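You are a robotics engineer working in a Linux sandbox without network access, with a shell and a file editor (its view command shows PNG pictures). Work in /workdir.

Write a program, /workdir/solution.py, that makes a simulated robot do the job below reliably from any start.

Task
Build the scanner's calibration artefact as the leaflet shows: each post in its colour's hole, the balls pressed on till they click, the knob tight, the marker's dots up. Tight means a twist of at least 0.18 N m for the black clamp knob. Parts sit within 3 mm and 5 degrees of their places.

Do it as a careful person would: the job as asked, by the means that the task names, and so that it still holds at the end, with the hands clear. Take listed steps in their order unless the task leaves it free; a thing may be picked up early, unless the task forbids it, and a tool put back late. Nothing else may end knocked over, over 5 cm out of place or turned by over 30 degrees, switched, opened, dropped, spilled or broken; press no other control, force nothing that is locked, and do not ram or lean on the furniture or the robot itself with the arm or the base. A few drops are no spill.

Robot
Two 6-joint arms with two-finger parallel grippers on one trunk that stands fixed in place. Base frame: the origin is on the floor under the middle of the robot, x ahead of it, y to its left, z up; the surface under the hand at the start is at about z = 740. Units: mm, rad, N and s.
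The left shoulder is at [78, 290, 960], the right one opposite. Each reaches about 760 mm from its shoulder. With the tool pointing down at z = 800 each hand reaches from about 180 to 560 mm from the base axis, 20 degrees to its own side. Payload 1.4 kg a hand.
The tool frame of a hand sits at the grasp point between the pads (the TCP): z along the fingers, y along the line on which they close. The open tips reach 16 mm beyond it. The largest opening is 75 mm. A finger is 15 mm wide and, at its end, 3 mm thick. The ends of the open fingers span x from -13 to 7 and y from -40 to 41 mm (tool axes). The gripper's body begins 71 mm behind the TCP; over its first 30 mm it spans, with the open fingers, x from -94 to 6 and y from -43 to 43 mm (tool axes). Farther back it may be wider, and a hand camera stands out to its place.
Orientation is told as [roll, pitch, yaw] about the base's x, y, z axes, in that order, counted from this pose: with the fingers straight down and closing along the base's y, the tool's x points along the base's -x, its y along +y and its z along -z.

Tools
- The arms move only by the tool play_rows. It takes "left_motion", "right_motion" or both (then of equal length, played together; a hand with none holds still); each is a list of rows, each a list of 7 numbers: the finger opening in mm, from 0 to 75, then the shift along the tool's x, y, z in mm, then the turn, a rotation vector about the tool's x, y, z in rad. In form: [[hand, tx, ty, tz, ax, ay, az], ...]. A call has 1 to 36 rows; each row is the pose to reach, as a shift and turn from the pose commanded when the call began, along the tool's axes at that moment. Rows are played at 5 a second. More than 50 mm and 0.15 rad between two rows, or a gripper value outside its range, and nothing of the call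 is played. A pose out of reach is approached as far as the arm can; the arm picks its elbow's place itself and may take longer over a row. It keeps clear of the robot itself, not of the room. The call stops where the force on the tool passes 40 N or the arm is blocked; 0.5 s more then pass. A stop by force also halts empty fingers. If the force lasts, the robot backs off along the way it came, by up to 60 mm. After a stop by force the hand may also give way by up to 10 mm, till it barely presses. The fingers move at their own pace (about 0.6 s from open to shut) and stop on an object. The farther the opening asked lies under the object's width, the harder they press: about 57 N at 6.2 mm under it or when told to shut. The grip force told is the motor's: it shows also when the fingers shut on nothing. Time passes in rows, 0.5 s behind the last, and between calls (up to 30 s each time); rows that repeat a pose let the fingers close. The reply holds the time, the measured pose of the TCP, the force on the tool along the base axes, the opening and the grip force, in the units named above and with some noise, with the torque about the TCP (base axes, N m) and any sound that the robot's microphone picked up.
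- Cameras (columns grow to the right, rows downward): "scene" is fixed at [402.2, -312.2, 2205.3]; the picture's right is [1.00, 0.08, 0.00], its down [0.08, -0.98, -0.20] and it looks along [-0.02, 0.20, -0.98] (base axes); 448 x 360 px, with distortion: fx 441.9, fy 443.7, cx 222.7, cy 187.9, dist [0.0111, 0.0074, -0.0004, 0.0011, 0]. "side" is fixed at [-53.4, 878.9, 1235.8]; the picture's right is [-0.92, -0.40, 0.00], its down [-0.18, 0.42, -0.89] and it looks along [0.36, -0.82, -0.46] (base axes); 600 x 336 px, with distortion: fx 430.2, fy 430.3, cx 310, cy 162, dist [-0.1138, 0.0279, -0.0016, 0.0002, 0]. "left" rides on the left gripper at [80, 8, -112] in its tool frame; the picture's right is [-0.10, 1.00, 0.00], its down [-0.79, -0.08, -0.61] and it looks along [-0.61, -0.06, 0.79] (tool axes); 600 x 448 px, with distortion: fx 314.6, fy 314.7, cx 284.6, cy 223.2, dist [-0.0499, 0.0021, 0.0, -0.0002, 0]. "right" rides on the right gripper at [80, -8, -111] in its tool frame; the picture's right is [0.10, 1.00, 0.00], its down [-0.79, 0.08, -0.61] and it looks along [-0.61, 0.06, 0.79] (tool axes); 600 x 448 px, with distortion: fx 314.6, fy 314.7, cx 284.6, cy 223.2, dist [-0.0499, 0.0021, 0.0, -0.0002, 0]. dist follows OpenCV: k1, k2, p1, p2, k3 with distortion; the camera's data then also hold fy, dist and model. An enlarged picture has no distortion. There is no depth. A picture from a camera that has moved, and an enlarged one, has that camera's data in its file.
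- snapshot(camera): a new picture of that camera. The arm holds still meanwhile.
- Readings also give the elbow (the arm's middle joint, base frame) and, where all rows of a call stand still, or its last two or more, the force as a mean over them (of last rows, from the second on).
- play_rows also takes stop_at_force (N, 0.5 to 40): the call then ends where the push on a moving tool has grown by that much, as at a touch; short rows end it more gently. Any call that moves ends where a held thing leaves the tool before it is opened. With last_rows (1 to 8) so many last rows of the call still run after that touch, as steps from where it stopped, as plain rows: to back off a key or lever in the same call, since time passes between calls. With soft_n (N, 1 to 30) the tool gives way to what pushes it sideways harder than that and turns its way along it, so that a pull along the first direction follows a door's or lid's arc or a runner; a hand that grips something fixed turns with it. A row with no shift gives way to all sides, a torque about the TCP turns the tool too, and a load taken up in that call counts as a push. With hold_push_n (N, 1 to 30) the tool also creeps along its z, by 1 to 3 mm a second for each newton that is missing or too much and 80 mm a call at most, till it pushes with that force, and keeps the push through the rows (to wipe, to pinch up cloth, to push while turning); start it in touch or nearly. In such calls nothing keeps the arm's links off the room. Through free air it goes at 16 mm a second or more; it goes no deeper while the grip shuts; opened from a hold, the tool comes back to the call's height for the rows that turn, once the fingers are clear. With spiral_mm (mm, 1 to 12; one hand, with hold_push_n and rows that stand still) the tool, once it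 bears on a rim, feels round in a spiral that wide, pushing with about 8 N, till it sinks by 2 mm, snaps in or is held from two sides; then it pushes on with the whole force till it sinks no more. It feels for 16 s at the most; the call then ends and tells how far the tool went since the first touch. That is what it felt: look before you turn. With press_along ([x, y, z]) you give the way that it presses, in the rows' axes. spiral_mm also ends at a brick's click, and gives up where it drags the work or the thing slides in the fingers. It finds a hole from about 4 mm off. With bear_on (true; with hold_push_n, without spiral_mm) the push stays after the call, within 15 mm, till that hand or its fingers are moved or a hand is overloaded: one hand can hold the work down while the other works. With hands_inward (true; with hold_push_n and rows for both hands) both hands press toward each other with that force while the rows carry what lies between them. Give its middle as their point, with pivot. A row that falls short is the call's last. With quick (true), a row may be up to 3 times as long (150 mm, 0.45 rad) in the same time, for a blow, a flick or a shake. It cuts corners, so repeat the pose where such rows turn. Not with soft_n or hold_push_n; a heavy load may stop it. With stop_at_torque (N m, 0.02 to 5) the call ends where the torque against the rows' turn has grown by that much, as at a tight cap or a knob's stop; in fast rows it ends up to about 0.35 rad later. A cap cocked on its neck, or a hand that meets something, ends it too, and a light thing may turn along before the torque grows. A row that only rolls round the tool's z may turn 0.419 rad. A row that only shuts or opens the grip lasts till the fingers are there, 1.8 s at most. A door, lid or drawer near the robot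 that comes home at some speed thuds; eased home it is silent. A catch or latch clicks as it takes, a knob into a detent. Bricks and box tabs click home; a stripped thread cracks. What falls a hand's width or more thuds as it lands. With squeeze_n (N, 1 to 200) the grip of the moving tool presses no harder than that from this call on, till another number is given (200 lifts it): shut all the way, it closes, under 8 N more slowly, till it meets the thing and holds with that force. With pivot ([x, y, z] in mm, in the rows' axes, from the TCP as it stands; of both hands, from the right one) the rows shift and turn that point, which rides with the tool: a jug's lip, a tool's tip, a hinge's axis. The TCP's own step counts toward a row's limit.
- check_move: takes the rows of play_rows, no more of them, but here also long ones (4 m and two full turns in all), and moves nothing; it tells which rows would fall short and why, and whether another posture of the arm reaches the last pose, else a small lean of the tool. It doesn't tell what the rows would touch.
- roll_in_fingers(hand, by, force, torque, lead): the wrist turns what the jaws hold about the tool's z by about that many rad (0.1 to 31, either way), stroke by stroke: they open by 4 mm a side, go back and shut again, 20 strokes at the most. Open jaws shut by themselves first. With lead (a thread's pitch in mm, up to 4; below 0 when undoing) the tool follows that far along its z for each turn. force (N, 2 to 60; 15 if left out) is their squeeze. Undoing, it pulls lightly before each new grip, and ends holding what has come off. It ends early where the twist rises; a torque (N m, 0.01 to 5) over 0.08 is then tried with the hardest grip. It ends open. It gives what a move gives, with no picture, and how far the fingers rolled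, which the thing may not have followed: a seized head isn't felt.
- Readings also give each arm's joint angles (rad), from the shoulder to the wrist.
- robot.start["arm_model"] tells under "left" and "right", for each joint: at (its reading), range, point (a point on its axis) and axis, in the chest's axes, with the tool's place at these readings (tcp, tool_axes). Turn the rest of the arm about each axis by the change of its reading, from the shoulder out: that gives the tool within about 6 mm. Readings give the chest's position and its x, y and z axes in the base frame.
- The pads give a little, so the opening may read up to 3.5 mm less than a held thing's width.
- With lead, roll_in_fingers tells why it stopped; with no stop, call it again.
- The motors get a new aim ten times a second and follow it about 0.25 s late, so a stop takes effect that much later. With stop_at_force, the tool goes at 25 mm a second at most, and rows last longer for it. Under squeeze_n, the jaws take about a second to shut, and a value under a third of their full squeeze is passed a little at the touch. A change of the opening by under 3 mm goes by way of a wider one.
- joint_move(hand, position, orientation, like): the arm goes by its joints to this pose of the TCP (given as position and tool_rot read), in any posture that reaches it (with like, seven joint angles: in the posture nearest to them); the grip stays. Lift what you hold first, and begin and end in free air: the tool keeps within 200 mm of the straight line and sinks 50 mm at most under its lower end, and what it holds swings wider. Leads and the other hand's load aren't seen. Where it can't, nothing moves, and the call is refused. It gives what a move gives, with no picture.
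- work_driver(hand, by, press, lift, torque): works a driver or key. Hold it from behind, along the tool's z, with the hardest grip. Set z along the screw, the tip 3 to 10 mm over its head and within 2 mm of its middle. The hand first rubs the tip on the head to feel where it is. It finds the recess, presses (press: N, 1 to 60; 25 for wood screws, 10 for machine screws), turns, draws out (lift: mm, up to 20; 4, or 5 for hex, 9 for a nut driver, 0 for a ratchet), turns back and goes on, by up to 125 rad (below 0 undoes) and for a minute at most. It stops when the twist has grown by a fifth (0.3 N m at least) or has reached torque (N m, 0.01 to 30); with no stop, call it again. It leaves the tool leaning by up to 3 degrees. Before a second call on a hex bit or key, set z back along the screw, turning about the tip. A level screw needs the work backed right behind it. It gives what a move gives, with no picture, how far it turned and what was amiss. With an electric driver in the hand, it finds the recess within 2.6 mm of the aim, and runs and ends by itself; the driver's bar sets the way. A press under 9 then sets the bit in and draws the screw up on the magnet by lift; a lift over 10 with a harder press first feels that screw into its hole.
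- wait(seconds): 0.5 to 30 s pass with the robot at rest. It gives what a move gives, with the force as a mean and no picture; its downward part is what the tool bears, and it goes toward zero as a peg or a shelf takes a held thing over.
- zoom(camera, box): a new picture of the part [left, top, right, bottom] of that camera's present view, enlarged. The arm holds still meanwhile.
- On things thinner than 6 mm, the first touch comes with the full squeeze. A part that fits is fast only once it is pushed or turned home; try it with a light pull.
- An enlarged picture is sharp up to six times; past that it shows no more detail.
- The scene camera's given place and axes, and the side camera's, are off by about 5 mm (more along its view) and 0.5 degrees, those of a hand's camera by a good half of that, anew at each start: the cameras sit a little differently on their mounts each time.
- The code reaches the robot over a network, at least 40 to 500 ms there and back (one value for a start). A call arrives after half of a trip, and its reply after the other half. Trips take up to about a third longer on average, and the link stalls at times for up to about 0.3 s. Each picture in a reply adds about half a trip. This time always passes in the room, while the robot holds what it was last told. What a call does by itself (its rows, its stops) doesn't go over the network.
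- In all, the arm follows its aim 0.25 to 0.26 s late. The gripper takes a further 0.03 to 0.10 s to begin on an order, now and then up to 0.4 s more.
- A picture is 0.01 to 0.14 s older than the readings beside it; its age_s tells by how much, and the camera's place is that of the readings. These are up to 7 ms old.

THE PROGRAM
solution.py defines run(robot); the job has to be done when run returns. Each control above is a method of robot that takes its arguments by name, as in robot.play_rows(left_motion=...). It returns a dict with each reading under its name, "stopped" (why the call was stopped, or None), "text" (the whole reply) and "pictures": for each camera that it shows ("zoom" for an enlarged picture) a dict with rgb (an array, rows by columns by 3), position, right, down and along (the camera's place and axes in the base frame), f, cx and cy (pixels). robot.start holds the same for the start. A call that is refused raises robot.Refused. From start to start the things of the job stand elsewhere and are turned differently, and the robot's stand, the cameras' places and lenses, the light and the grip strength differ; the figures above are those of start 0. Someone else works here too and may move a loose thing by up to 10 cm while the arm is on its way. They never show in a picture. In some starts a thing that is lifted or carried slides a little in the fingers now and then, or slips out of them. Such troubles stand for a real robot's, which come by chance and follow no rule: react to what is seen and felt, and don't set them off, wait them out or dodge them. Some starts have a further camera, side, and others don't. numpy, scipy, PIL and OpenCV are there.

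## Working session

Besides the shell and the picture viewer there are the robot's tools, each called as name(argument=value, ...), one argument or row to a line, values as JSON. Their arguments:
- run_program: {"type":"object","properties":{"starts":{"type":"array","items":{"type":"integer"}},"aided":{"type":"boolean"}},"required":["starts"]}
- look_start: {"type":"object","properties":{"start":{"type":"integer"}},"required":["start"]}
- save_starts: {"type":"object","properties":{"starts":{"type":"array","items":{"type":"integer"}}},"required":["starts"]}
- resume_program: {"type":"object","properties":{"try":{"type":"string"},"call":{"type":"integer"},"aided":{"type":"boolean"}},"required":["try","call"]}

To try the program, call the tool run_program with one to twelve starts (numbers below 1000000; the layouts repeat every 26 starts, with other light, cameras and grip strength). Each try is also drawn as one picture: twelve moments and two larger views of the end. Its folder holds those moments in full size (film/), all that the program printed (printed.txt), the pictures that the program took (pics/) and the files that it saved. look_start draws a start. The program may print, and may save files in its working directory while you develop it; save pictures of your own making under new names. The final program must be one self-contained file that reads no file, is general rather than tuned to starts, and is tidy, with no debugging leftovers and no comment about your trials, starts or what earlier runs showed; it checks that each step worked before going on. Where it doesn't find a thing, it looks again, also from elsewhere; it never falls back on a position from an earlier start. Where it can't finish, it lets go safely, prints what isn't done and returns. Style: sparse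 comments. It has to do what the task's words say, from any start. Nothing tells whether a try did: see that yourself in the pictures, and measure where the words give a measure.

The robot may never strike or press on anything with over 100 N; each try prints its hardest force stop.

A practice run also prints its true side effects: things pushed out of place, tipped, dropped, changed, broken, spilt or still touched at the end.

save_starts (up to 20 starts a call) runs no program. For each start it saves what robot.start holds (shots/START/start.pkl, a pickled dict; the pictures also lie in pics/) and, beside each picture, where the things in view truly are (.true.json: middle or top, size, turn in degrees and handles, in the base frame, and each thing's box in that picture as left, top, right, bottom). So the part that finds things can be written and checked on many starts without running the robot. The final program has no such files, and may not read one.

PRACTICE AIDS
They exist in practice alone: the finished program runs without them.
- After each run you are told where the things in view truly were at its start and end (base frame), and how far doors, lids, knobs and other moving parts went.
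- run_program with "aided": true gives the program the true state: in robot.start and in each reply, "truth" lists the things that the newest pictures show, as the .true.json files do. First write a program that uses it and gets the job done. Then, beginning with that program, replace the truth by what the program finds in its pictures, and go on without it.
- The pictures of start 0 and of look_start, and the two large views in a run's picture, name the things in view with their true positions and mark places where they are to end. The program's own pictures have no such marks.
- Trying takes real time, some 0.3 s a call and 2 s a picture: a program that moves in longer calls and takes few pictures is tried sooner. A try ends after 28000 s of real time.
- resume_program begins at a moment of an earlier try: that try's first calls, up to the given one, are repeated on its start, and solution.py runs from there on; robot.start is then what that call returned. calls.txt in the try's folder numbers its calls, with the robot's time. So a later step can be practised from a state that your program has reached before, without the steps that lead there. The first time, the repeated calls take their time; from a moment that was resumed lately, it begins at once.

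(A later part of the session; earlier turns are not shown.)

View /workdir/v/a.png

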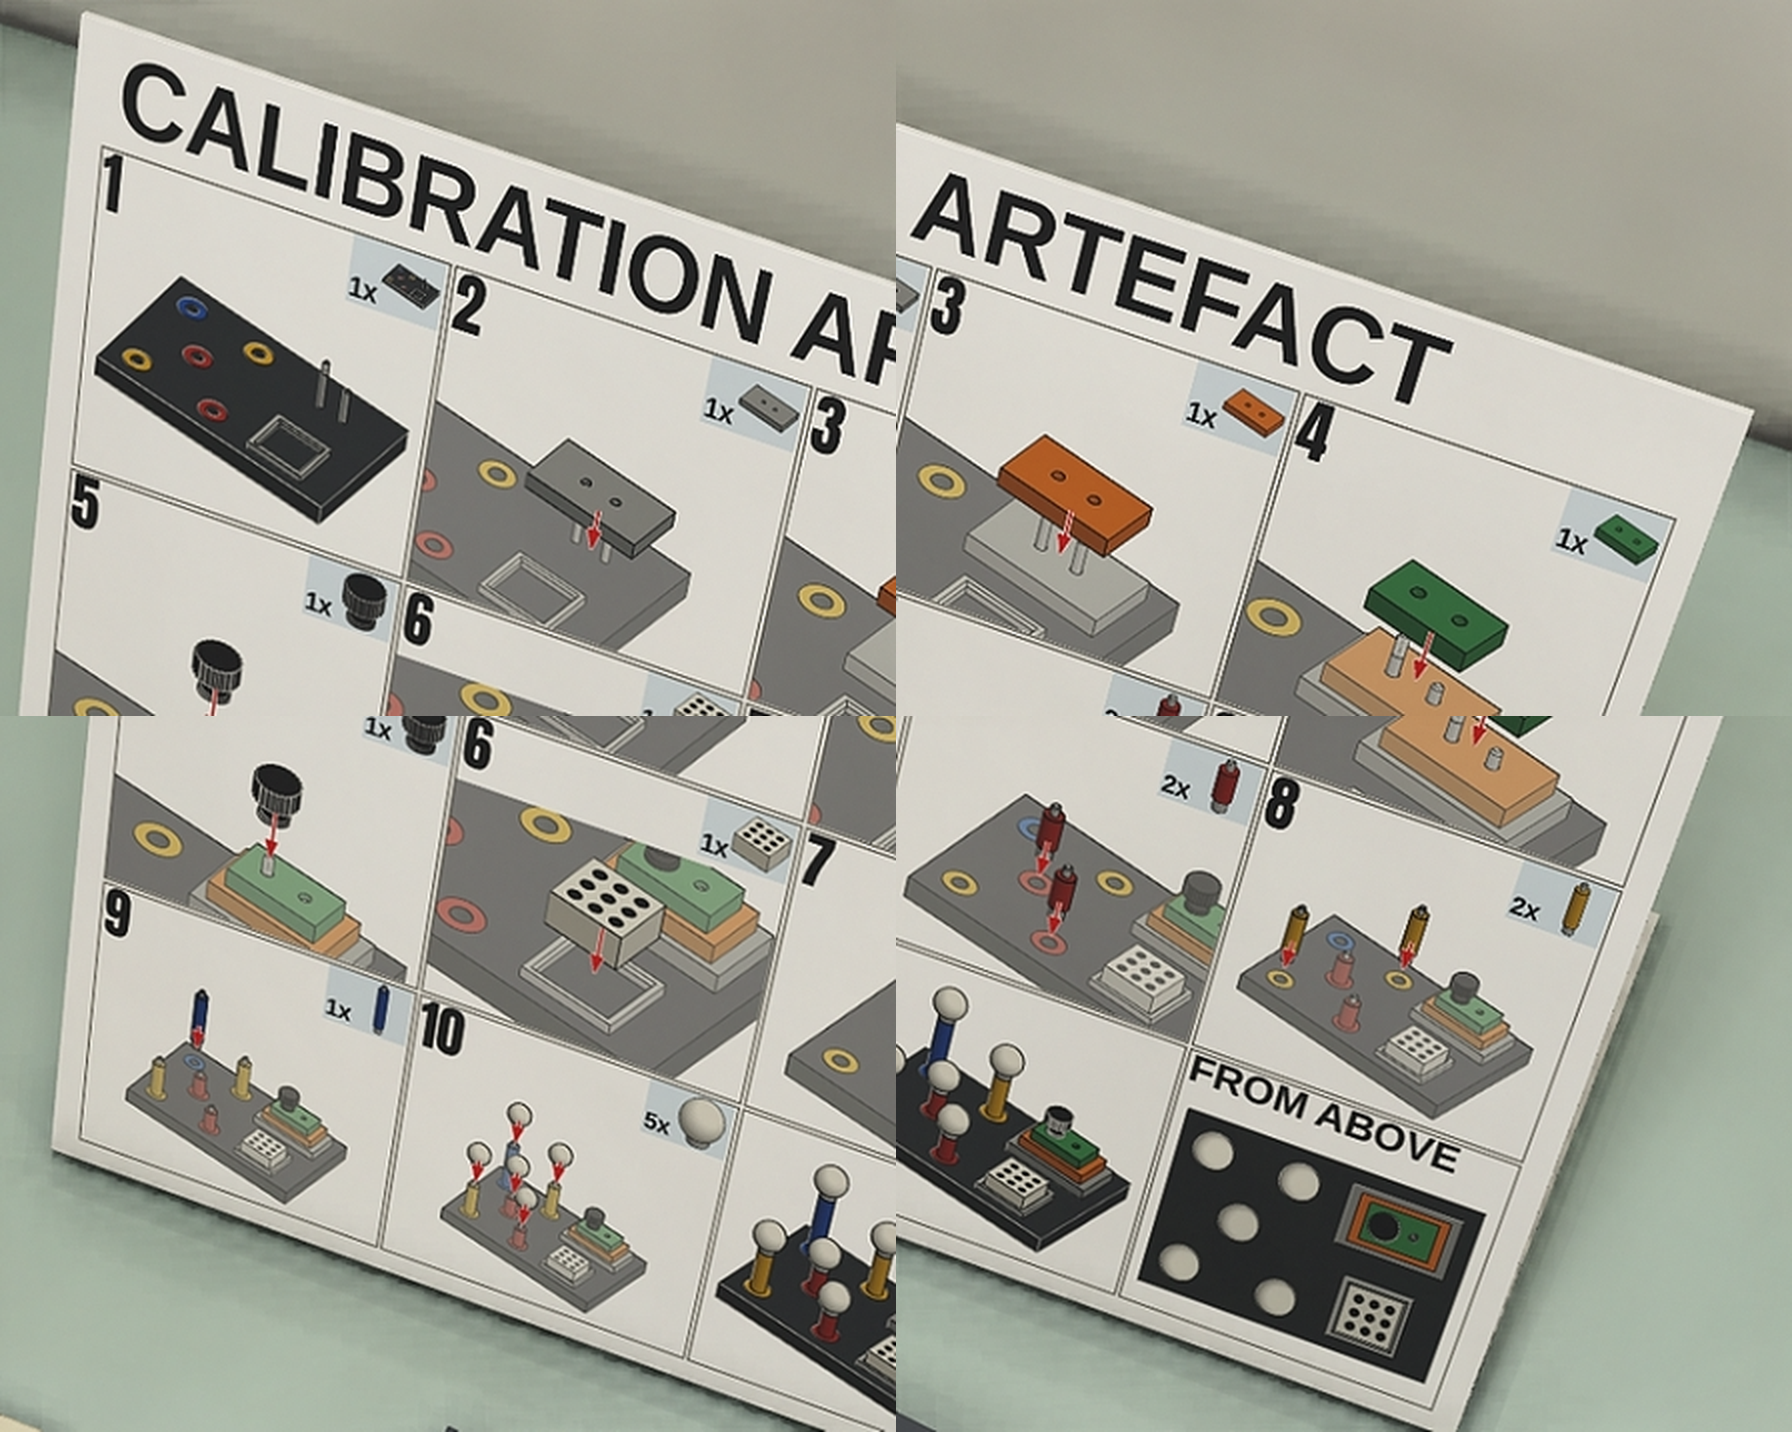

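View /workdir/v/b.png

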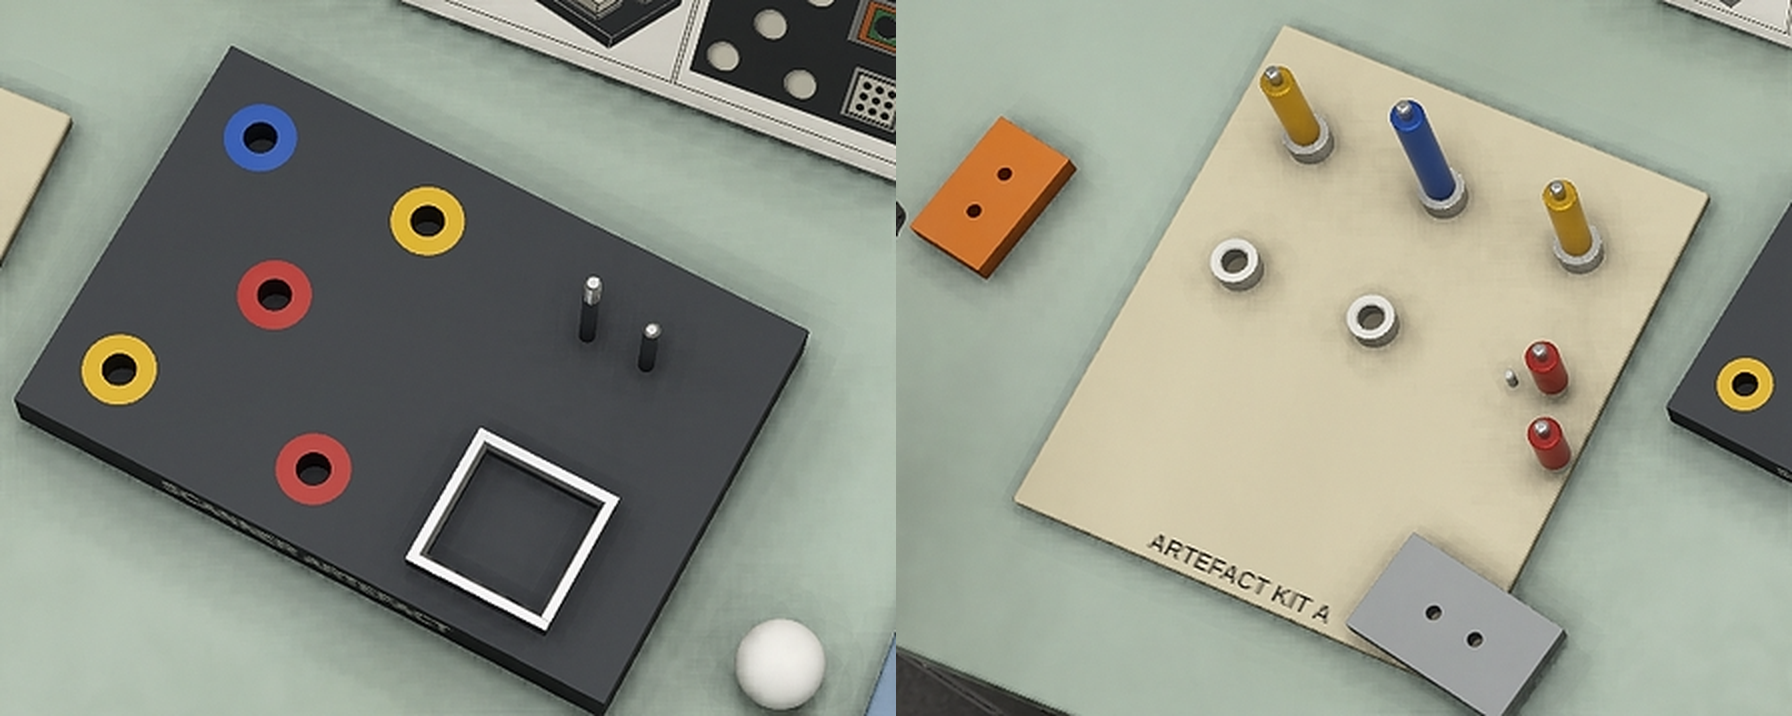

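View /workdir/runs/002_start9/film.png

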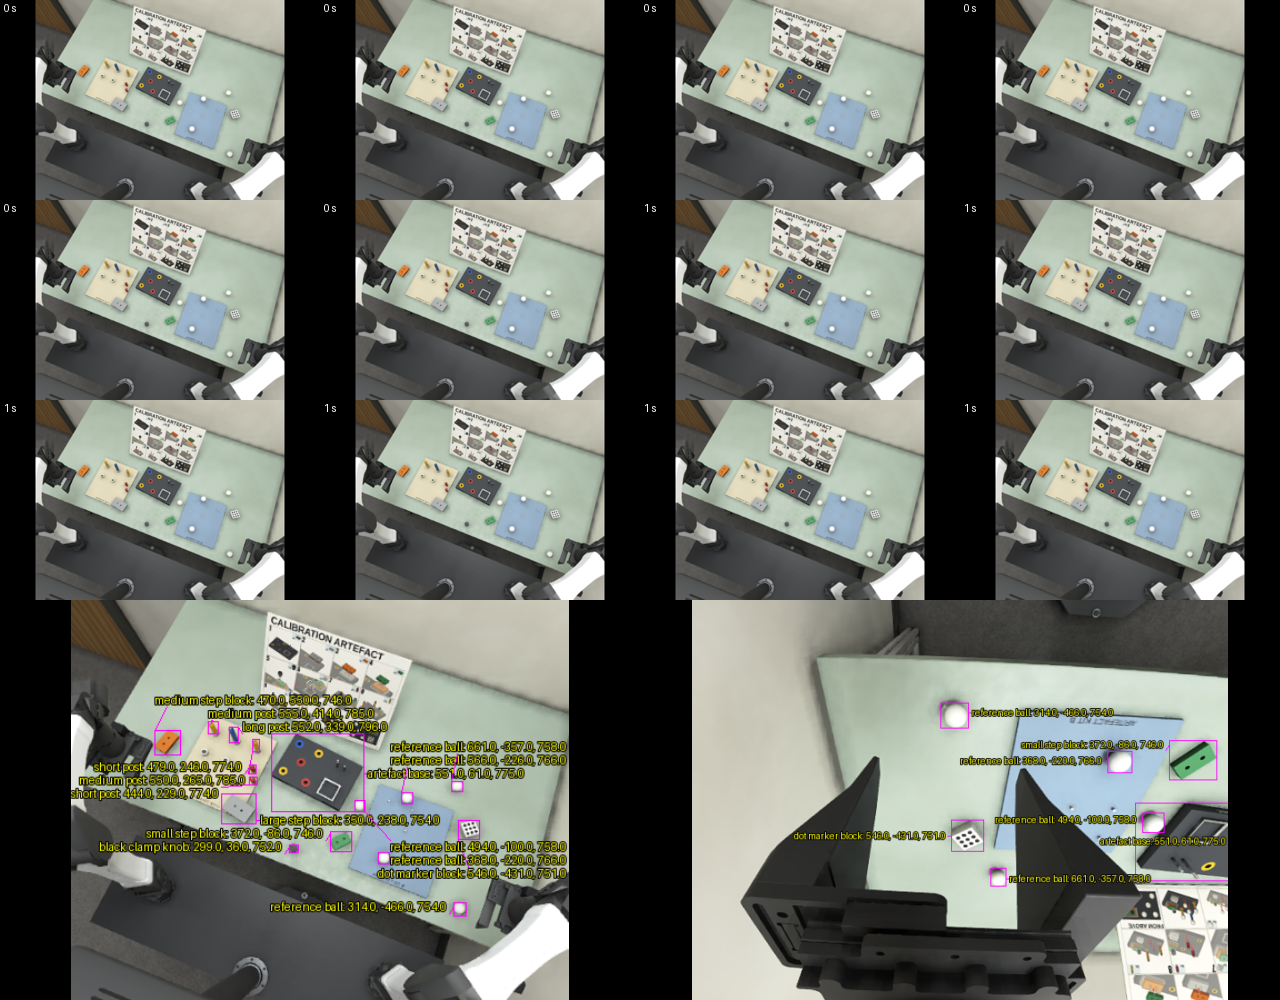

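```bash
cd /workdir; cat > tab.py <<'E'
import json,glob,pickle
for i in range(20):
    th={}
    for f in glob.glob(f'shots/{i}/pics/*.true.json'):
        for t in json.load(open(f))['things']:
            th[(t['name'],tuple(t['centre']))]=t
    s=pickle.load(open(f'shots/{i}/start.pkl','rb'))
    print(i,len(th),'L',s['left_position'],s['left_tool_rot'],'R',s['right_position'],s['right_tool_rot'],'side' in s, [round(x) for x in s['scene']['position']],s['scene']['f'])
    o=[]
    for k in sorted(th):
        t=th[k]; n={'artefact base':'BASE','long post':'PL','medium post':'PM','short post':'PS','large step block':'BL','medium step block':'BM','small step block':'BS','dot marker block':'MK','reference ball':'o','black clamp knob':'KN'}[t['name']]
        o.append('%s(%d,%d,%d'%(n,*t['centre'])+(',y%d'%t['yaw'] if n[0] in 'BM' else '')+(' TILT%d'%t['tilt'] if t['tilt'] else '')+')')
    print('   ',' '.join(o))
E
python3 tab.py
```

```text
Traceback (most recent call last):
  File "/workdir/tab.py", line 8, in <module>
    print(i,len(th),'L',s['left_position'],s['left_tool_rot'],'R',s['right_position'],s['right_tool_rot'],'side' in s, [round(x) for x in s['scene']['position']],s['scene']['f'])
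                                                                                                                                          ~^^^^^^^^^
KeyError: 'scene'
```

```bash
cd /workdir; sed -i "s/'side' in s,/'side' in s['pictures'],/; s/s\['scene'\]/s['pictures']['scene']/g" tab.py; python3 tab.py
```

```text
0 16 L [302.6, 146.4, 961.2] [0.007, -0.012, -0.012] R [300.9, -139.6, 993.8] [0.014, 0.005, 0.014] True [402, -312, 2205] 441.9
    BASE(386,62,775,y-94) KN(212,139,752) MK(316,-246,759,y48) BL(233,290,754,y-177) PL(440,364,796) PM(432,439,785) PM(449,290,785) BM(200,42,746,y-179) o(197,-41,758) o(243,-312,766) o(417,-293,766) o(435,-109,758) o(481,-424,758) PS(223,191,766) PS(327,467,774) BS(526,-32,746,y35)
1 16 L [310.3, 116.7, 995.8] [-0.014, 0.0, -0.014] R [312.0, -120.3, 961.8] [-0.006, -0.009, 0.014] True [589, 134, 1812] 372.3
    BASE(349,-60,775,y-97) KN(402,103,752) MK(359,-414,759,y-93) BL(291,366,754,y88) PL(486,278,796) PM(486,203,785) PM(486,353,785) BM(548,224,753,y112 TILT12) o(238,-337,758) o(390,-315,766) o(530,-158,755 TILT67) o(582,-336,758) o(644,-349,758) PS(269,203,774) PS(395,324,774) BS(543,-9,746,y172)
2 16 L [256.4, 470.0, 994.2] [0.006, 0.014, 0.005] R [302.6, -138.8, 962.5] [0.01, 0.003, 0.012] True [10, -166, 2181] 450.8
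    BASE(464,17,775,y-1) KN(569,305,752) MK(295,-374,759,y-100) BL(314,250,754,y-164) PL(482,305,796) PM(482,230,785) PM(482,380,785) BM(237,377,750,y-84 TILT10) o(402,-332,766) o(463,-99,754 TILT66) o(573,-134,758) o(576,-275,758) o(597,-202,758) PS(453,242,774) PS(588,198,766) BS(287,-109,746,y-140)
3 16 L [328.2, 269.0, 1004.2] [-0.007, 0.0, -0.005] R [269.2, -50.8, 960.6] [-0.005, -0.011, 0.018] True [358, 134, 2262] 470.0
    BASE(425,-23,775,y-90) KN(415,460,752) MK(217,-104,751,y169) BL(525,273,751,y20 TILT6) PL(441,277,796) PM(438,352,785) PM(444,202,785) BM(215,74,746,y151) o(271,-18,758) o(317,-241,766) o(370,-166,755 TILT110) o(388,-250,766) o(562,-432,758) PS(186,206,766) PS(590,349,766) BS(289,-484,746,y149)
4 16 L [308.1, 129.0, 999.1] [0.0, -0.002, -0.012] R [313.6, -104.2, 962.8] [0.016, 0.007, 0.014] True [679, 236, 2188] 493.4
    BASE(480,-47,775,y-89) KN(541,216,760) MK(251,-139,751,y7) BL(265,363,754,y104 TILT12) PL(494,286,796) PM(492,361,785) PM(496,211,785) BM(285,-10,746,y85) o(383,-335,766) o(428,-419,766) o(437,-285,766) o(565,-266,758) o(569,-448,758) PS(229,191,766) PS(509,106,766) BS(248,-312,753,y179 TILT14)
5 16 L [298.6, 149.3, 1018.8] [-0.014, 0.006, -0.007] R [307.4, -124.4, 962.5] [0.017, 0.003, 0.014] True [476, -370, 2192] 487.6
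    BASE(426,20,775,y-81) KN(344,472,752) MK(335,-486,751,y22) BL(260,198,754,y152) PL(482,305,796) PM(482,230,785) PM(482,380,785) BM(250,-130,746,y-81) o(221,-266,758) o(242,89,758) o(328,-152,758) o(467,-299,766) o(565,-76,758) PS(585,174,766) PS(631,365,766) BS(501,-183,754,y-136 TILT15)
6 16 L [303.5, 136.3, 999.2] [-0.011, 0.0, -0.012] R [257.9, -466.3, 959.6] [0.003, 0.012, -0.014] True [607, 44, 1890] 396.6
    BASE(486,-35,775,y90) KN(584,175,752) MK(282,-103,751,y-75) BL(281,43,746,y19) PL(482,255,796) PM(482,180,785) PM(482,330,785) BM(379,461,746,y-56) o(283,-513,758) o(442,-518,758) o(535,-209,758) o(572,-459,758) o(588,-269,758) PS(374,84,766) PS(398,183,774) BS(284,-305,754,y29)
7 16 L [294.7, 265.5, 961.0] [0.01, -0.002, -0.009] R [296.9, -398.6, 959.0] [0.003, 0.021, -0.013] True [432, -206, 1844] 397.8
    BASE(319,81,775,y179) KN(376,299,760) MK(262,-371,751,y4) BL(220,455,753,y-127 TILT9) PL(452,420,796) PM(446,495,785) PM(458,346,785) BM(471,221,746,y-104) o(214,-34,758) o(327,-175,766) o(376,-297,766) o(529,-163,758) o(552,-65,758) PS(218,216,766) PS(270,220,766) BS(434,-73,752,y-94 TILT11)
8 16 L [319.5, 97.6, 963.1] [-0.005, -0.009, -0.012] R [306.4, -124.8, 993.6] [0.014, 0.007, 0.014] True [462, -69, 2305] 486.3
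    BASE(313,44,775,y-4) KN(542,47,752) MK(508,-216,756,y160 TILT10) BL(236,373,754,y-169) PL(456,320,796) PM(453,395,785) PM(460,245,785) BM(350,489,746,y171) o(206,-150,758) o(211,-263,766) o(258,-475,758) o(340,-307,766) o(536,-281,758) PS(220,165,766) PS(382,166,766) BS(302,-102,746,y4)
9 16 L [271.8, 456.1, 1010.2] [0.007, 0.005, 0.011] R [254.3, -470.1, 1016.6] [-0.012, 0.011, -0.012] True [141, -105, 1877] 347.0
    BASE(551,61,775,y-97) KN(299,36,752) MK(546,-431,751,y36) BL(350,238,754,y79) PL(552,339,796) PM(550,265,785) PM(555,414,785) BM(470,550,746,y-11) o(314,-466,754 TILT67) o(368,-220,766) o(494,-100,758) o(566,-226,766) o(661,-357,758) PS(444,229,774) PS(479,246,774) BS(372,-86,746,y-40)
10 16 L [315.9, 100.6, 964.7] [-0.001, 0.017, -0.012] R [242.9, -485.1, 959.7] [-0.002, 0.004, -0.012] True [642, -79, 1858] 412.0
    BASE(420,-121,775,y-17) KN(556,57,752) MK(379,-272,757,y15 TILT14) BL(239,255,751,y-79 TILT9) PL(482,205,796) PM(482,130,785) PM(482,280,785) BM(348,273,754,y-98) o(241,-471,758) o(262,-199,755 TILT90) o(299,-585,758) o(482,-367,766) o(657,-529,758) PS(322,51,766) PS(517,205,774) BS(598,-327,746,y-148)
11 16 L [304.8, 250.7, 1022.8] [-0.01, -0.004, -0.009] R [297.9, -401.7, 958.0] [-0.007, 0.021, -0.012] True [208, -212, 1873] 319.9
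    BASE(447,50,775,y-90) KN(221,317,752) MK(288,-374,759,y-172) BL(265,490,752,y118 TILT7) PL(485,361,796) PM(484,436,785) PM(487,286,785) BM(278,166,746,y23) o(390,-445,758) o(406,-316,766) o(517,-300,766) o(544,-379,758) o(635,-189,758) PS(365,209,766) PS(574,484,766) BS(363,-116,751,y-141 TILT9)
12 16 L [275.5, 442.8, 985.0] [0.007, 0.014, 0.016] R [368.5, -203.7, 962.9] [0.014, -0.002, 0.011] True [137, -433, 2150] 467.0
    BASE(456,-66,775,y65) KN(642,46,752) MK(359,-404,759,y39) BL(361,344,754,y116) PL(582,255,796) PM(582,180,785) PM(582,330,785) BM(356,171,754,y16 TILT11) o(516,-438,766) o(517,-503,758) o(566,-315,766) o(629,-409,766) o(683,-209,758) PS(361,252,774) PS(679,181,766) BS(386,-328,754,y-161)
13 16 L [291.5, 268.4, 1023.1] [0.0, -0.007, -0.005] R [303.3, -385.6, 958.2] [0.002, 0.025, -0.01] True [664, 177, 2192] 493.4
    BASE(461,26,775,y-76) KN(399,354,760) MK(269,-58,751,y-16) BL(556,444,751,y165 TILT10) PL(484,307,796) PM(482,382,785) PM(486,232,785) BM(324,399,754,y-19) o(294,-129,758) o(417,-148,758) o(447,-418,766) o(534,-392,766) o(604,-190,758) PS(426,410,774) PS(468,340,774) BS(338,-349,754,y-61)
14 16 L [300.2, 146.9, 961.2] [0.005, -0.005, -0.015] R [266.3, -453.2, 958.6] [0.0, 0.024, -0.012] True [254, 141, 1834] 365.8
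    BASE(507,-66,775,y-97) KN(524,357,752) MK(314,-177,751,y59) BL(340,337,753,y55 TILT7) PL(532,205,796) PM(532,130,785) PM(532,280,785) BM(347,12,746,y153) o(446,-487,766) o(451,-320,766) o(544,-469,766) o(595,-249,758) o(640,-53,758) PS(419,380,748 TILT90) PS(649,7,766) BS(553,-367,754,y77)
15 16 L [341.7, 268.8, 961.1] [0.005, -0.003, -0.005] R [297.4, -400.0, 957.2] [0.002, 0.019, -0.013] True [343, 204, 1830] 293.3
    BASE(455,133,775,y-92) KN(327,246,752) MK(328,-221,759,y52) BL(575,408,751,y-153 TILT6) PL(488,408,796) PM(487,333,785) PM(490,483,785) BM(263,145,746,y110) o(314,-138,766) o(389,-108,766) o(390,-309,766) o(572,-81,758) o(629,-219,758) PS(231,448,766) PS(371,431,774) BS(274,-60,750,y141 TILT8)
16 16 L [269.2, 577.7, 963.0] [0.019, -0.007, 0.014] R [291.4, -412.6, 981.0] [-0.007, 0.022, -0.012] True [220, 76, 1891] 335.0
    BASE(534,16,775,y-176) KN(622,191,752) MK(324,44,751,y-25) BL(420,365,754,y70) PL(532,355,796) PM(532,280,785) PM(532,430,785) BM(613,307,751,y-17 TILT7) o(312,-230,766) o(391,-215,766) o(443,-317,766) o(496,-163,766) o(643,-294,758) PS(281,435,766) PS(404,536,766) BS(367,-389,751,y-129 TILT10)
17 16 L [283.0, 432.4, 978.8] [0.009, 0.012, 0.014] R [340.8, -199.2, 962.0] [0.003, 0.0, 0.009] True [-33, -204, 2210] 493.4
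    BASE(418,71,775,y171) KN(221,-11,752) MK(437,-496,751,y-6) BL(224,74,746,y0) PL(432,305,796) PM(432,230,785) PM(432,380,785) BM(278,491,746,y-14) o(191,-142,758) o(285,-115,758) o(288,-434,758) o(374,-456,758) o(526,-246,758) PS(328,418,774) PS(565,365,766) BS(316,-207,754,y162)
18 16 L [314.5, 240.8, 1015.9] [0.003, -0.001, -0.011] R [269.5, -43.1, 989.2] [0.002, -0.007, 0.018] True [610, -50, 2201] 493.4
    BASE(337,50,775,y180) KN(518,304,760) MK(323,-191,758,y3 TILT20) BL(306,451,751,y31 TILT6) PL(478,304,796) PM(475,379,785) PM(481,229,785) BM(560,209,751,y176 TILT8) o(228,-305,758) o(268,-115,758) o(301,-290,766) o(463,-389,766) o(577,-53,758) PS(514,478,748 TILT90) PS(577,302,766) BS(344,-88,746,y-83)
19 16 L [337.2, 208.5, 961.7] [0.007, -0.004, -0.01] R [278.6, -437.0, 959.4] [-0.007, 0.014, -0.012] True [324, 194, 2256] 420.8
    BASE(531,-6,775,y93) KN(442,308,760) MK(566,-394,759,y-15) BL(351,468,751,y141 TILT6) PL(544,311,796) PM(542,236,785) PM(545,386,785) BM(271,307,746,y90) o(322,-142,758) o(342,-303,766) o(389,-118,758) o(433,-206,766) o(669,-237,758) PS(304,28,766) PS(592,325,774) BS(377,-491,746,y158)
```

```bash
cd /workdir; cat > solution.py <<'E'
import numpy as np, time, os, pickle
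from scipy.spatial.transform import Rotation as Rot
R0=np.diag([-1.,1,-1])
def rot(rpy): return Rot.from_euler('xyz',rpy).as_matrix()@R0
def run(robot):
    print(os.getcwd(), os.listdir('.'))
    s=robot.start
    cmd={h:(np.array(s[h+'_position']),rot(s[h+'_tool_rot'])) for h in('left','right')}
    def move(h,p,R,g=75,**k):
        p0,Rc=cmd[h]
        d=Rc.T@(np.array(p)-p0); w=Rot.from_matrix(Rc.T@R).as_rotvec()
        n=max(1,int(np.ceil(max(np.linalg.norm(d)/30,np.linalg.norm(w)/0.1))))
        rows=[[g,*(d*(i+1)/n),*(w*(i+1)/n)] for i in range(n)]
        t=time.time()
        r=robot.play_rows(**{h+'_motion':[[float(x) for x in q] for q in rows]},**k)
        print('CALL',time.time()-t,n,p,list(r.get('pictures',{})))
        print(r['text'])
        cmd[h]=(np.array(p,float),R)
        return r
    def zoom(c,b):
        t=time.time(); r=robot.zoom(camera=c,box=b); print('zoom',time.time()-t,r['text']); return r
    def snap(c):
        t=time.time(); r=robot.snapshot(camera=c); print('snap',time.time()-t,r['text'],r.keys()); return r
    r=move('right',[480,0,950],rot([0,0,0]))
    print(r.keys())
    snap('right')
    r=move('right',[500,20,850],rot([0,0,0]))
    snap('right')
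    zoom('right',[200,100,400,250])
    r=move('right',[500,20,850],rot([0,0,0]),g=0)
    snap('right')
    snap('side')
    print(robot.check_move(right_motion=[[0,0,0,-50,0,0,0],[0,-400,0,-50,0,0,0]])['text'])
    t=time.time();r=robot.wait(seconds=1);print(time.time()-t,r['text'])
    r=move('right',[450,-100,900],rot([0,0,0]))
    r=move('right',[400,-100,830],rot([0,-0.7,0]))
    snap('right')
    open('test.txt','w').write('x')
E
```

```text
(no output)
```

run_program(
  starts=[9],
)

```text
start 9: the program ran to its end; ended at 13 s after 13 calls; force stops 0; side effects: none; picture: runs/003_start9/film.png
truly, at the start (base frame, mm): artefact base middle [551.0, 61.0, 775.0], turned -97.0 degrees; long post middle [552.0, 339.0, 796.0], turned -92.0 degrees; medium post middle [555.0, 414.0, 785.0], turned -92.0 degrees; short post middle [479.0, 246.0, 774.0], turned 71.0 degrees; medium post middle [550.0, 265.0, 785.0], turned -92.0 degrees; short post middle [444.0, 229.0, 774.0], turned -144.0 degrees; large step block middle [350.0, 238.0, 754.0], turned 79.0 degrees; medium step block middle [470.0, 550.0, 746.0], turned -11.0 degrees; small step block middle [372.0, -86.0, 746.0], turned -40.0 degrees; dot marker block middle [546.0, -431.0, 751.0], turned 36.0 degrees; reference ball middle [566.0, -226.0, 766.0], turned -147.0 degrees; reference ball middle [368.0, -220.0, 766.0], turned -81.0 degrees; reference ball middle [661.0, -357.0, 758.0], turned 163.0 degrees; reference ball middle [494.0, -100.0, 758.0], turned 97.0 degrees; reference ball middle [314.0, -466.0, 754.0], turned -27.0 degrees; black clamp knob middle [299.0, 36.0, 752.0], turned 19.0 degrees
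truly, at the end (base frame, mm): artefact base middle [551.0, 61.0, 775.0], turned -97.0 degrees; long post middle [552.0, 339.0, 796.0], turned -92.0 degrees; medium post middle [555.0, 414.0, 785.0], turned -92.0 degrees; short post middle [479.0, 246.0, 774.0], turned 71.0 degrees; medium post middle [550.0, 265.0, 785.0], turned -92.0 degrees; short post middle [444.0, 229.0, 774.0], turned -144.0 degrees; large step block middle [350.0, 238.0, 754.0], turned 79.0 degrees; medium step block middle [470.0, 550.0, 746.0], turned -11.0 degrees; small step block middle [372.0, -86.0, 746.0], turned -40.0 degrees; dot marker block middle [546.0, -431.0, 751.0], turned 36.0 degrees; reference ball middle [566.0, -226.0, 766.0], turned -147.0 degrees; reference ball middle [368.0, -220.0, 766.0], turned -81.0 degrees; reference ball middle [661.0, -357.0, 758.0], turned 163.0 degrees; reference ball middle [494.0, -100.0, 758.0], turned 97.0 degrees; reference ball middle [314.0, -466.0, 754.0], turned -27.0 degrees; black clamp knob middle [299.0, 36.0, 752.0], turned 19.0 degrees
ure reaches the last pose from here)
0.8893082141876221 time_s: 8.7
left_position: [271.8, 456.1, 1010.2]
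left_tool_rot: [0.007, 0.005, 0.011]
left_force: [-0.3, 0.0, 0.2]
left_mean force: [0.04, 0.0, 0.08]
left_torque: [-0.04, -0.03, -0.03]
left_grip_width: 75.0
left_grasp_force: 0.0
left_joint angles: [-0.545, 0.113, 0.0, 1.587, 1.443, 1.58, -0.534]
left_elbow: [102.7, 324.1, 1222.4]
right_position: [444.8, -103.8, 876.8]
right_tool_rot: [0.014, -0.014, -0.002]
right_force: [0.3, -0.7, 2.1]
right_mean force: [0.24, -0.81, 2.12]
right_torque: [0.01, 0.06, 0.06]
right_grip_width: 0.0
right_grasp_force: 42.1
right_joint angles: [0.426, 0.833, 0.0, 1.056, 1.234, 1.564, 0.429]
right_elbow: [256.8, -213.2, 1137.3]
chest position: [-0.1, 0.1, 960.0]
chest axes: [[1.0, 0.0, 0.0], [0.0, 1.0, 0.0], [0.0, 0.0, 1.0]]
CALL 1.2055976390838623 5 [450, -100, 900] []
time_s: 10.3
left_position: [271.8, 456.1, 1010.2]
left_tool_rot: [0.007, 0.005, 0.011]
left_force: [0.0, -0.1, -0.5]
left_torque: [0.03, 0.02, -0.03]
left_grip_width: 75.0
left_grasp_force: 0.1
left_joint angles: [-0.545, 0.113, 0.0, 1.587, 1.443, 1.58, -0.534]
left_elbow: [102.7, 324.1, 1222.4]
right_position: [393.1, -218.0, 912.6]
right_tool_rot: [-0.001, 0.016, -0.028]
right_force: [7.6, 2.7, 1.8]
right_torque: [0.09, 0.05, -0.1]
right_grip_width: 75.1
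right_grasp_force: 0.1
right_joint angles: [0.209, 0.475, 0.0, 1.506, 1.176, 1.569, 0.237]
right_elbow: [197.3, -272.2, 1194.0]
right joints allow a turn about the tool's z of: [1.92, -2.269]
chest position: [-0.1, 0.1, 960.0]
chest axes: [[1.0, 0.0, 0.0], [0.0, 1.0, 0.0], [0.0, 0.0, 1.0]]
CALL 1.7564265727996826 7 [400, -100, 830] []
time_s: 12.3
left_position: [271.8, 456.1, 1010.2]
left_tool_rot: [0.007, 0.005, 0.011]
left_force: [-0.6, 0.1, 0.8]
left_torque: [-0.01, -0.02, 0.05]
left_grip_width: 75.0
left_grasp_force: 0.1
left_joint angles: [-0.545, 0.113, 0.0, 1.587, 1.443, 1.58, -0.534]
left_elbow: [102.7, 324.1, 1222.4]
right_position: [330.4, -223.6, 836.8]
right_tool_rot: [-0.018, -0.625, 0.026]
right_force: [5.5, -1.1, -1.0]
right_torque: [0.0, 0.09, 0.1]
right_grip_width: 75.1
right_grasp_force: 0.0
right_joint angles: [0.356, -0.119, 0.0, 2.634, 0.031, 1.778, 0.272]
right_elbow: [49.8, -302.3, 1221.1]
right joints allow a turn about the tool's z of: [1.745, -2.443]
chest position: [-0.1, 0.1, 960.0]
chest axes: [[1.0, 0.0, 0.0], [0.0, 1.0, 0.0], [0.0, 0.0, 1.0]]
snap 1.3194682598114014 taken dict_keys(['stopped', 'text', 'taken', 'pictures'])
```

```bash
cd /workdir; ls runs runs/003*/ runs/003*/pics; cat runs/003*/printed.txt | grep -v '^left_\|^chest' | cut -c1-400
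```

```text
runs:
002_start9
003_start9

runs/003_start9/:
calls.txt
film
film.png
pics
printed.txt
solution.py
test.txt

runs/003_start9/pics:
000_left.json
000_left.png
000_right.json
000_right.png
000_scene.json
000_scene.png
000_side.json
000_side.png
002_right.json
002_right.png
005_right.json
005_right.png
006_zoom.json
006_zoom.png
008_right.json
008_right.png
009_side.json
009_side.png
015_right.json
015_right.png
/workdir/runs/003_start9 ['.link', 'solution.py', 'printed.txt', 'pics']
CALL 2.564415693283081 18 [480, 0, 950] []
time_s: 3.4
right_position: [423.2, -121.3, 968.8]
right_tool_rot: [0.014, -0.016, 0.011]
right_force: [-7.9, -3.9, -5.3]
right_torque: [0.1, -0.09, 0.04]
right_grip_width: 74.8
right_grasp_force: 0.0
right_joint angles: [0.412, 0.712, 0.0, 0.899, 1.51, 1.564, 0.401]
right_elbow: [241.3, -222.2, 1160.2]
right hand out of reach, approached as far as the arm can: row 14 (row 14: joint 4 at its end (1 is at the shoulder); short by 18.0 mm and 0.0 rad)
right joints allow a turn about the tool's z of: [1.571, -2.618]
dict_keys(['stopped', 'text', 'time_s', 'left_position', 'left_tool_rot', 'left_force', 'left_torque', 'left_grip_width', 'left_grasp_force', 'left_joint angles', 'left_elbow', 'right_position', 'right_tool_rot', 'right_force', 'right_torque', 'right_grip_width', 'right_grasp_force', 'right_joint angles', 'right_elbow', 'right hand out of reach, approached as far as the arm can', "right joints all
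snap 1.4242966175079346 taken dict_keys(['stopped', 'text', 'taken', 'pictures'])
CALL 1.2448384761810303 4 [500, 20, 850] []
time_s: 5.0
right_position: [442.3, -105.9, 878.0]
right_tool_rot: [0.009, -0.003, 0.0]
right_force: [2.0, -0.4, 2.3]
right_torque: [-0.01, 0.15, 0.11]
right_grip_width: 74.8
right_grasp_force: 0.1
right_joint angles: [0.424, 0.833, 0.0, 1.054, 1.246, 1.564, 0.424]
right_elbow: [256.8, -213.2, 1137.3]
right joints allow a turn about the tool's z of: [1.571, -2.618]
snap 1.3216784000396729 taken dict_keys(['stopped', 'text', 'taken', 'pictures'])
zoom 0.8362476825714111 2.94 times; it has an f, cx and cy of its own
CALL 0.8193001747131348 1 [500, 20, 850] []
time_s: 6.6
right_position: [445.0, -103.9, 877.1]
right_tool_rot: [0.014, -0.016, -0.003]
right_force: [0.4, -0.7, 1.6]
right_mean force: [0.61, -0.67, 2.22]
right_torque: [0.01, 0.09, 0.09]
right_grip_width: 0.0
right_grasp_force: 42.4
right_joint angles: [0.426, 0.833, 0.0, 1.056, 1.234, 1.564, 0.429]
right_elbow: [256.8, -213.2, 1137.3]
right joints allow a turn about the tool's z of: [1.571, -2.618]
snap 0.8754086494445801 taken dict_keys(['stopped', 'text', 'taken', 'pictures'])
snap 0.7729916572570801 taken dict_keys(['stopped', 'text', 'taken', 'pictures'])
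right hand would fall short: row 2 (row 2: joint 4 at its end (1 is at the shoulder); short by 380.0 mm and 0.0 rad; no clear posture reaches the last pose from here)
0.8893082141876221 time_s: 8.7
right_position: [444.8, -103.8, 876.8]
right_tool_rot: [0.014, -0.014, -0.002]
right_force: [0.3, -0.7, 2.1]
right_mean force: [0.24, -0.81, 2.12]
right_torque: [0.01, 0.06, 0.06]
right_grip_width: 0.0
right_grasp_force: 42.1
right_joint angles: [0.426, 0.833, 0.0, 1.056, 1.234, 1.564, 0.429]
right_elbow: [256.8, -213.2, 1137.3]
CALL 1.2055976390838623 5 [450, -100, 900] []
time_s: 10.3
right_position: [393.1, -218.0, 912.6]
right_tool_rot: [-0.001, 0.016, -0.028]
right_force: [7.6, 2.7, 1.8]
right_torque: [0.09, 0.05, -0.1]
right_grip_width: 75.1
right_grasp_force: 0.1
right_joint angles: [0.209, 0.475, 0.0, 1.506, 1.176, 1.569, 0.237]
right_elbow: [197.3, -272.2, 1194.0]
right joints allow a turn about the tool's z of: [1.92, -2.269]
CALL 1.7564265727996826 7 [400, -100, 830] []
time_s: 12.3
right_position: [330.4, -223.6, 836.8]
right_tool_rot: [-0.018, -0.625, 0.026]
right_force: [5.5, -1.1, -1.0]
right_torque: [0.0, 0.09, 0.1]
right_grip_width: 75.1
right_grasp_force: 0.0
right_joint angles: [0.356, -0.119, 0.0, 2.634, 0.031, 1.778, 0.272]
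right_elbow: [49.8, -302.3, 1221.1]
right joints allow a turn about the tool's z of: [1.745, -2.443]
snap 1.3194682598114014 taken dict_keys(['stopped', 'text', 'taken', 'pictures'])
```

```bash
cd /workdir; cat > mont.py <<'E'
import sys
from PIL import Image, ImageDraw
def mont(out,fs,cols=3,scale=1.0):
    ims=[Image.open(f).convert('RGB') for f in fs]
    ims=[i.resize((int(i.width*scale),int(i.height*scale)),Image.LANCZOS) for i in ims]
    w=max(i.width for i in ims);h=max(i.height for i in ims)
    W=Image.new('RGB',(w*min(cols,len(ims)),h*((len(ims)+cols-1)//cols)))
    for j,i in enumerate(ims):
        ImageDraw.Draw(i).text((3,3),fs[j].split('/')[-1],fill=(255,0,255))
        W.paste(i,((j%cols)*w,(j//cols)*h))
    W.save(out)
if __name__=='__main__':
    mont(sys.argv[1],sys.argv[4:],int(sys.argv[2]),float(sys.argv[3]))
E
python3 mont.py v/a.png 3 1 runs/003_start9/pics/00[2-9]*.png runs/003_start9/pics/01*.png
```

```text
(no output)
```

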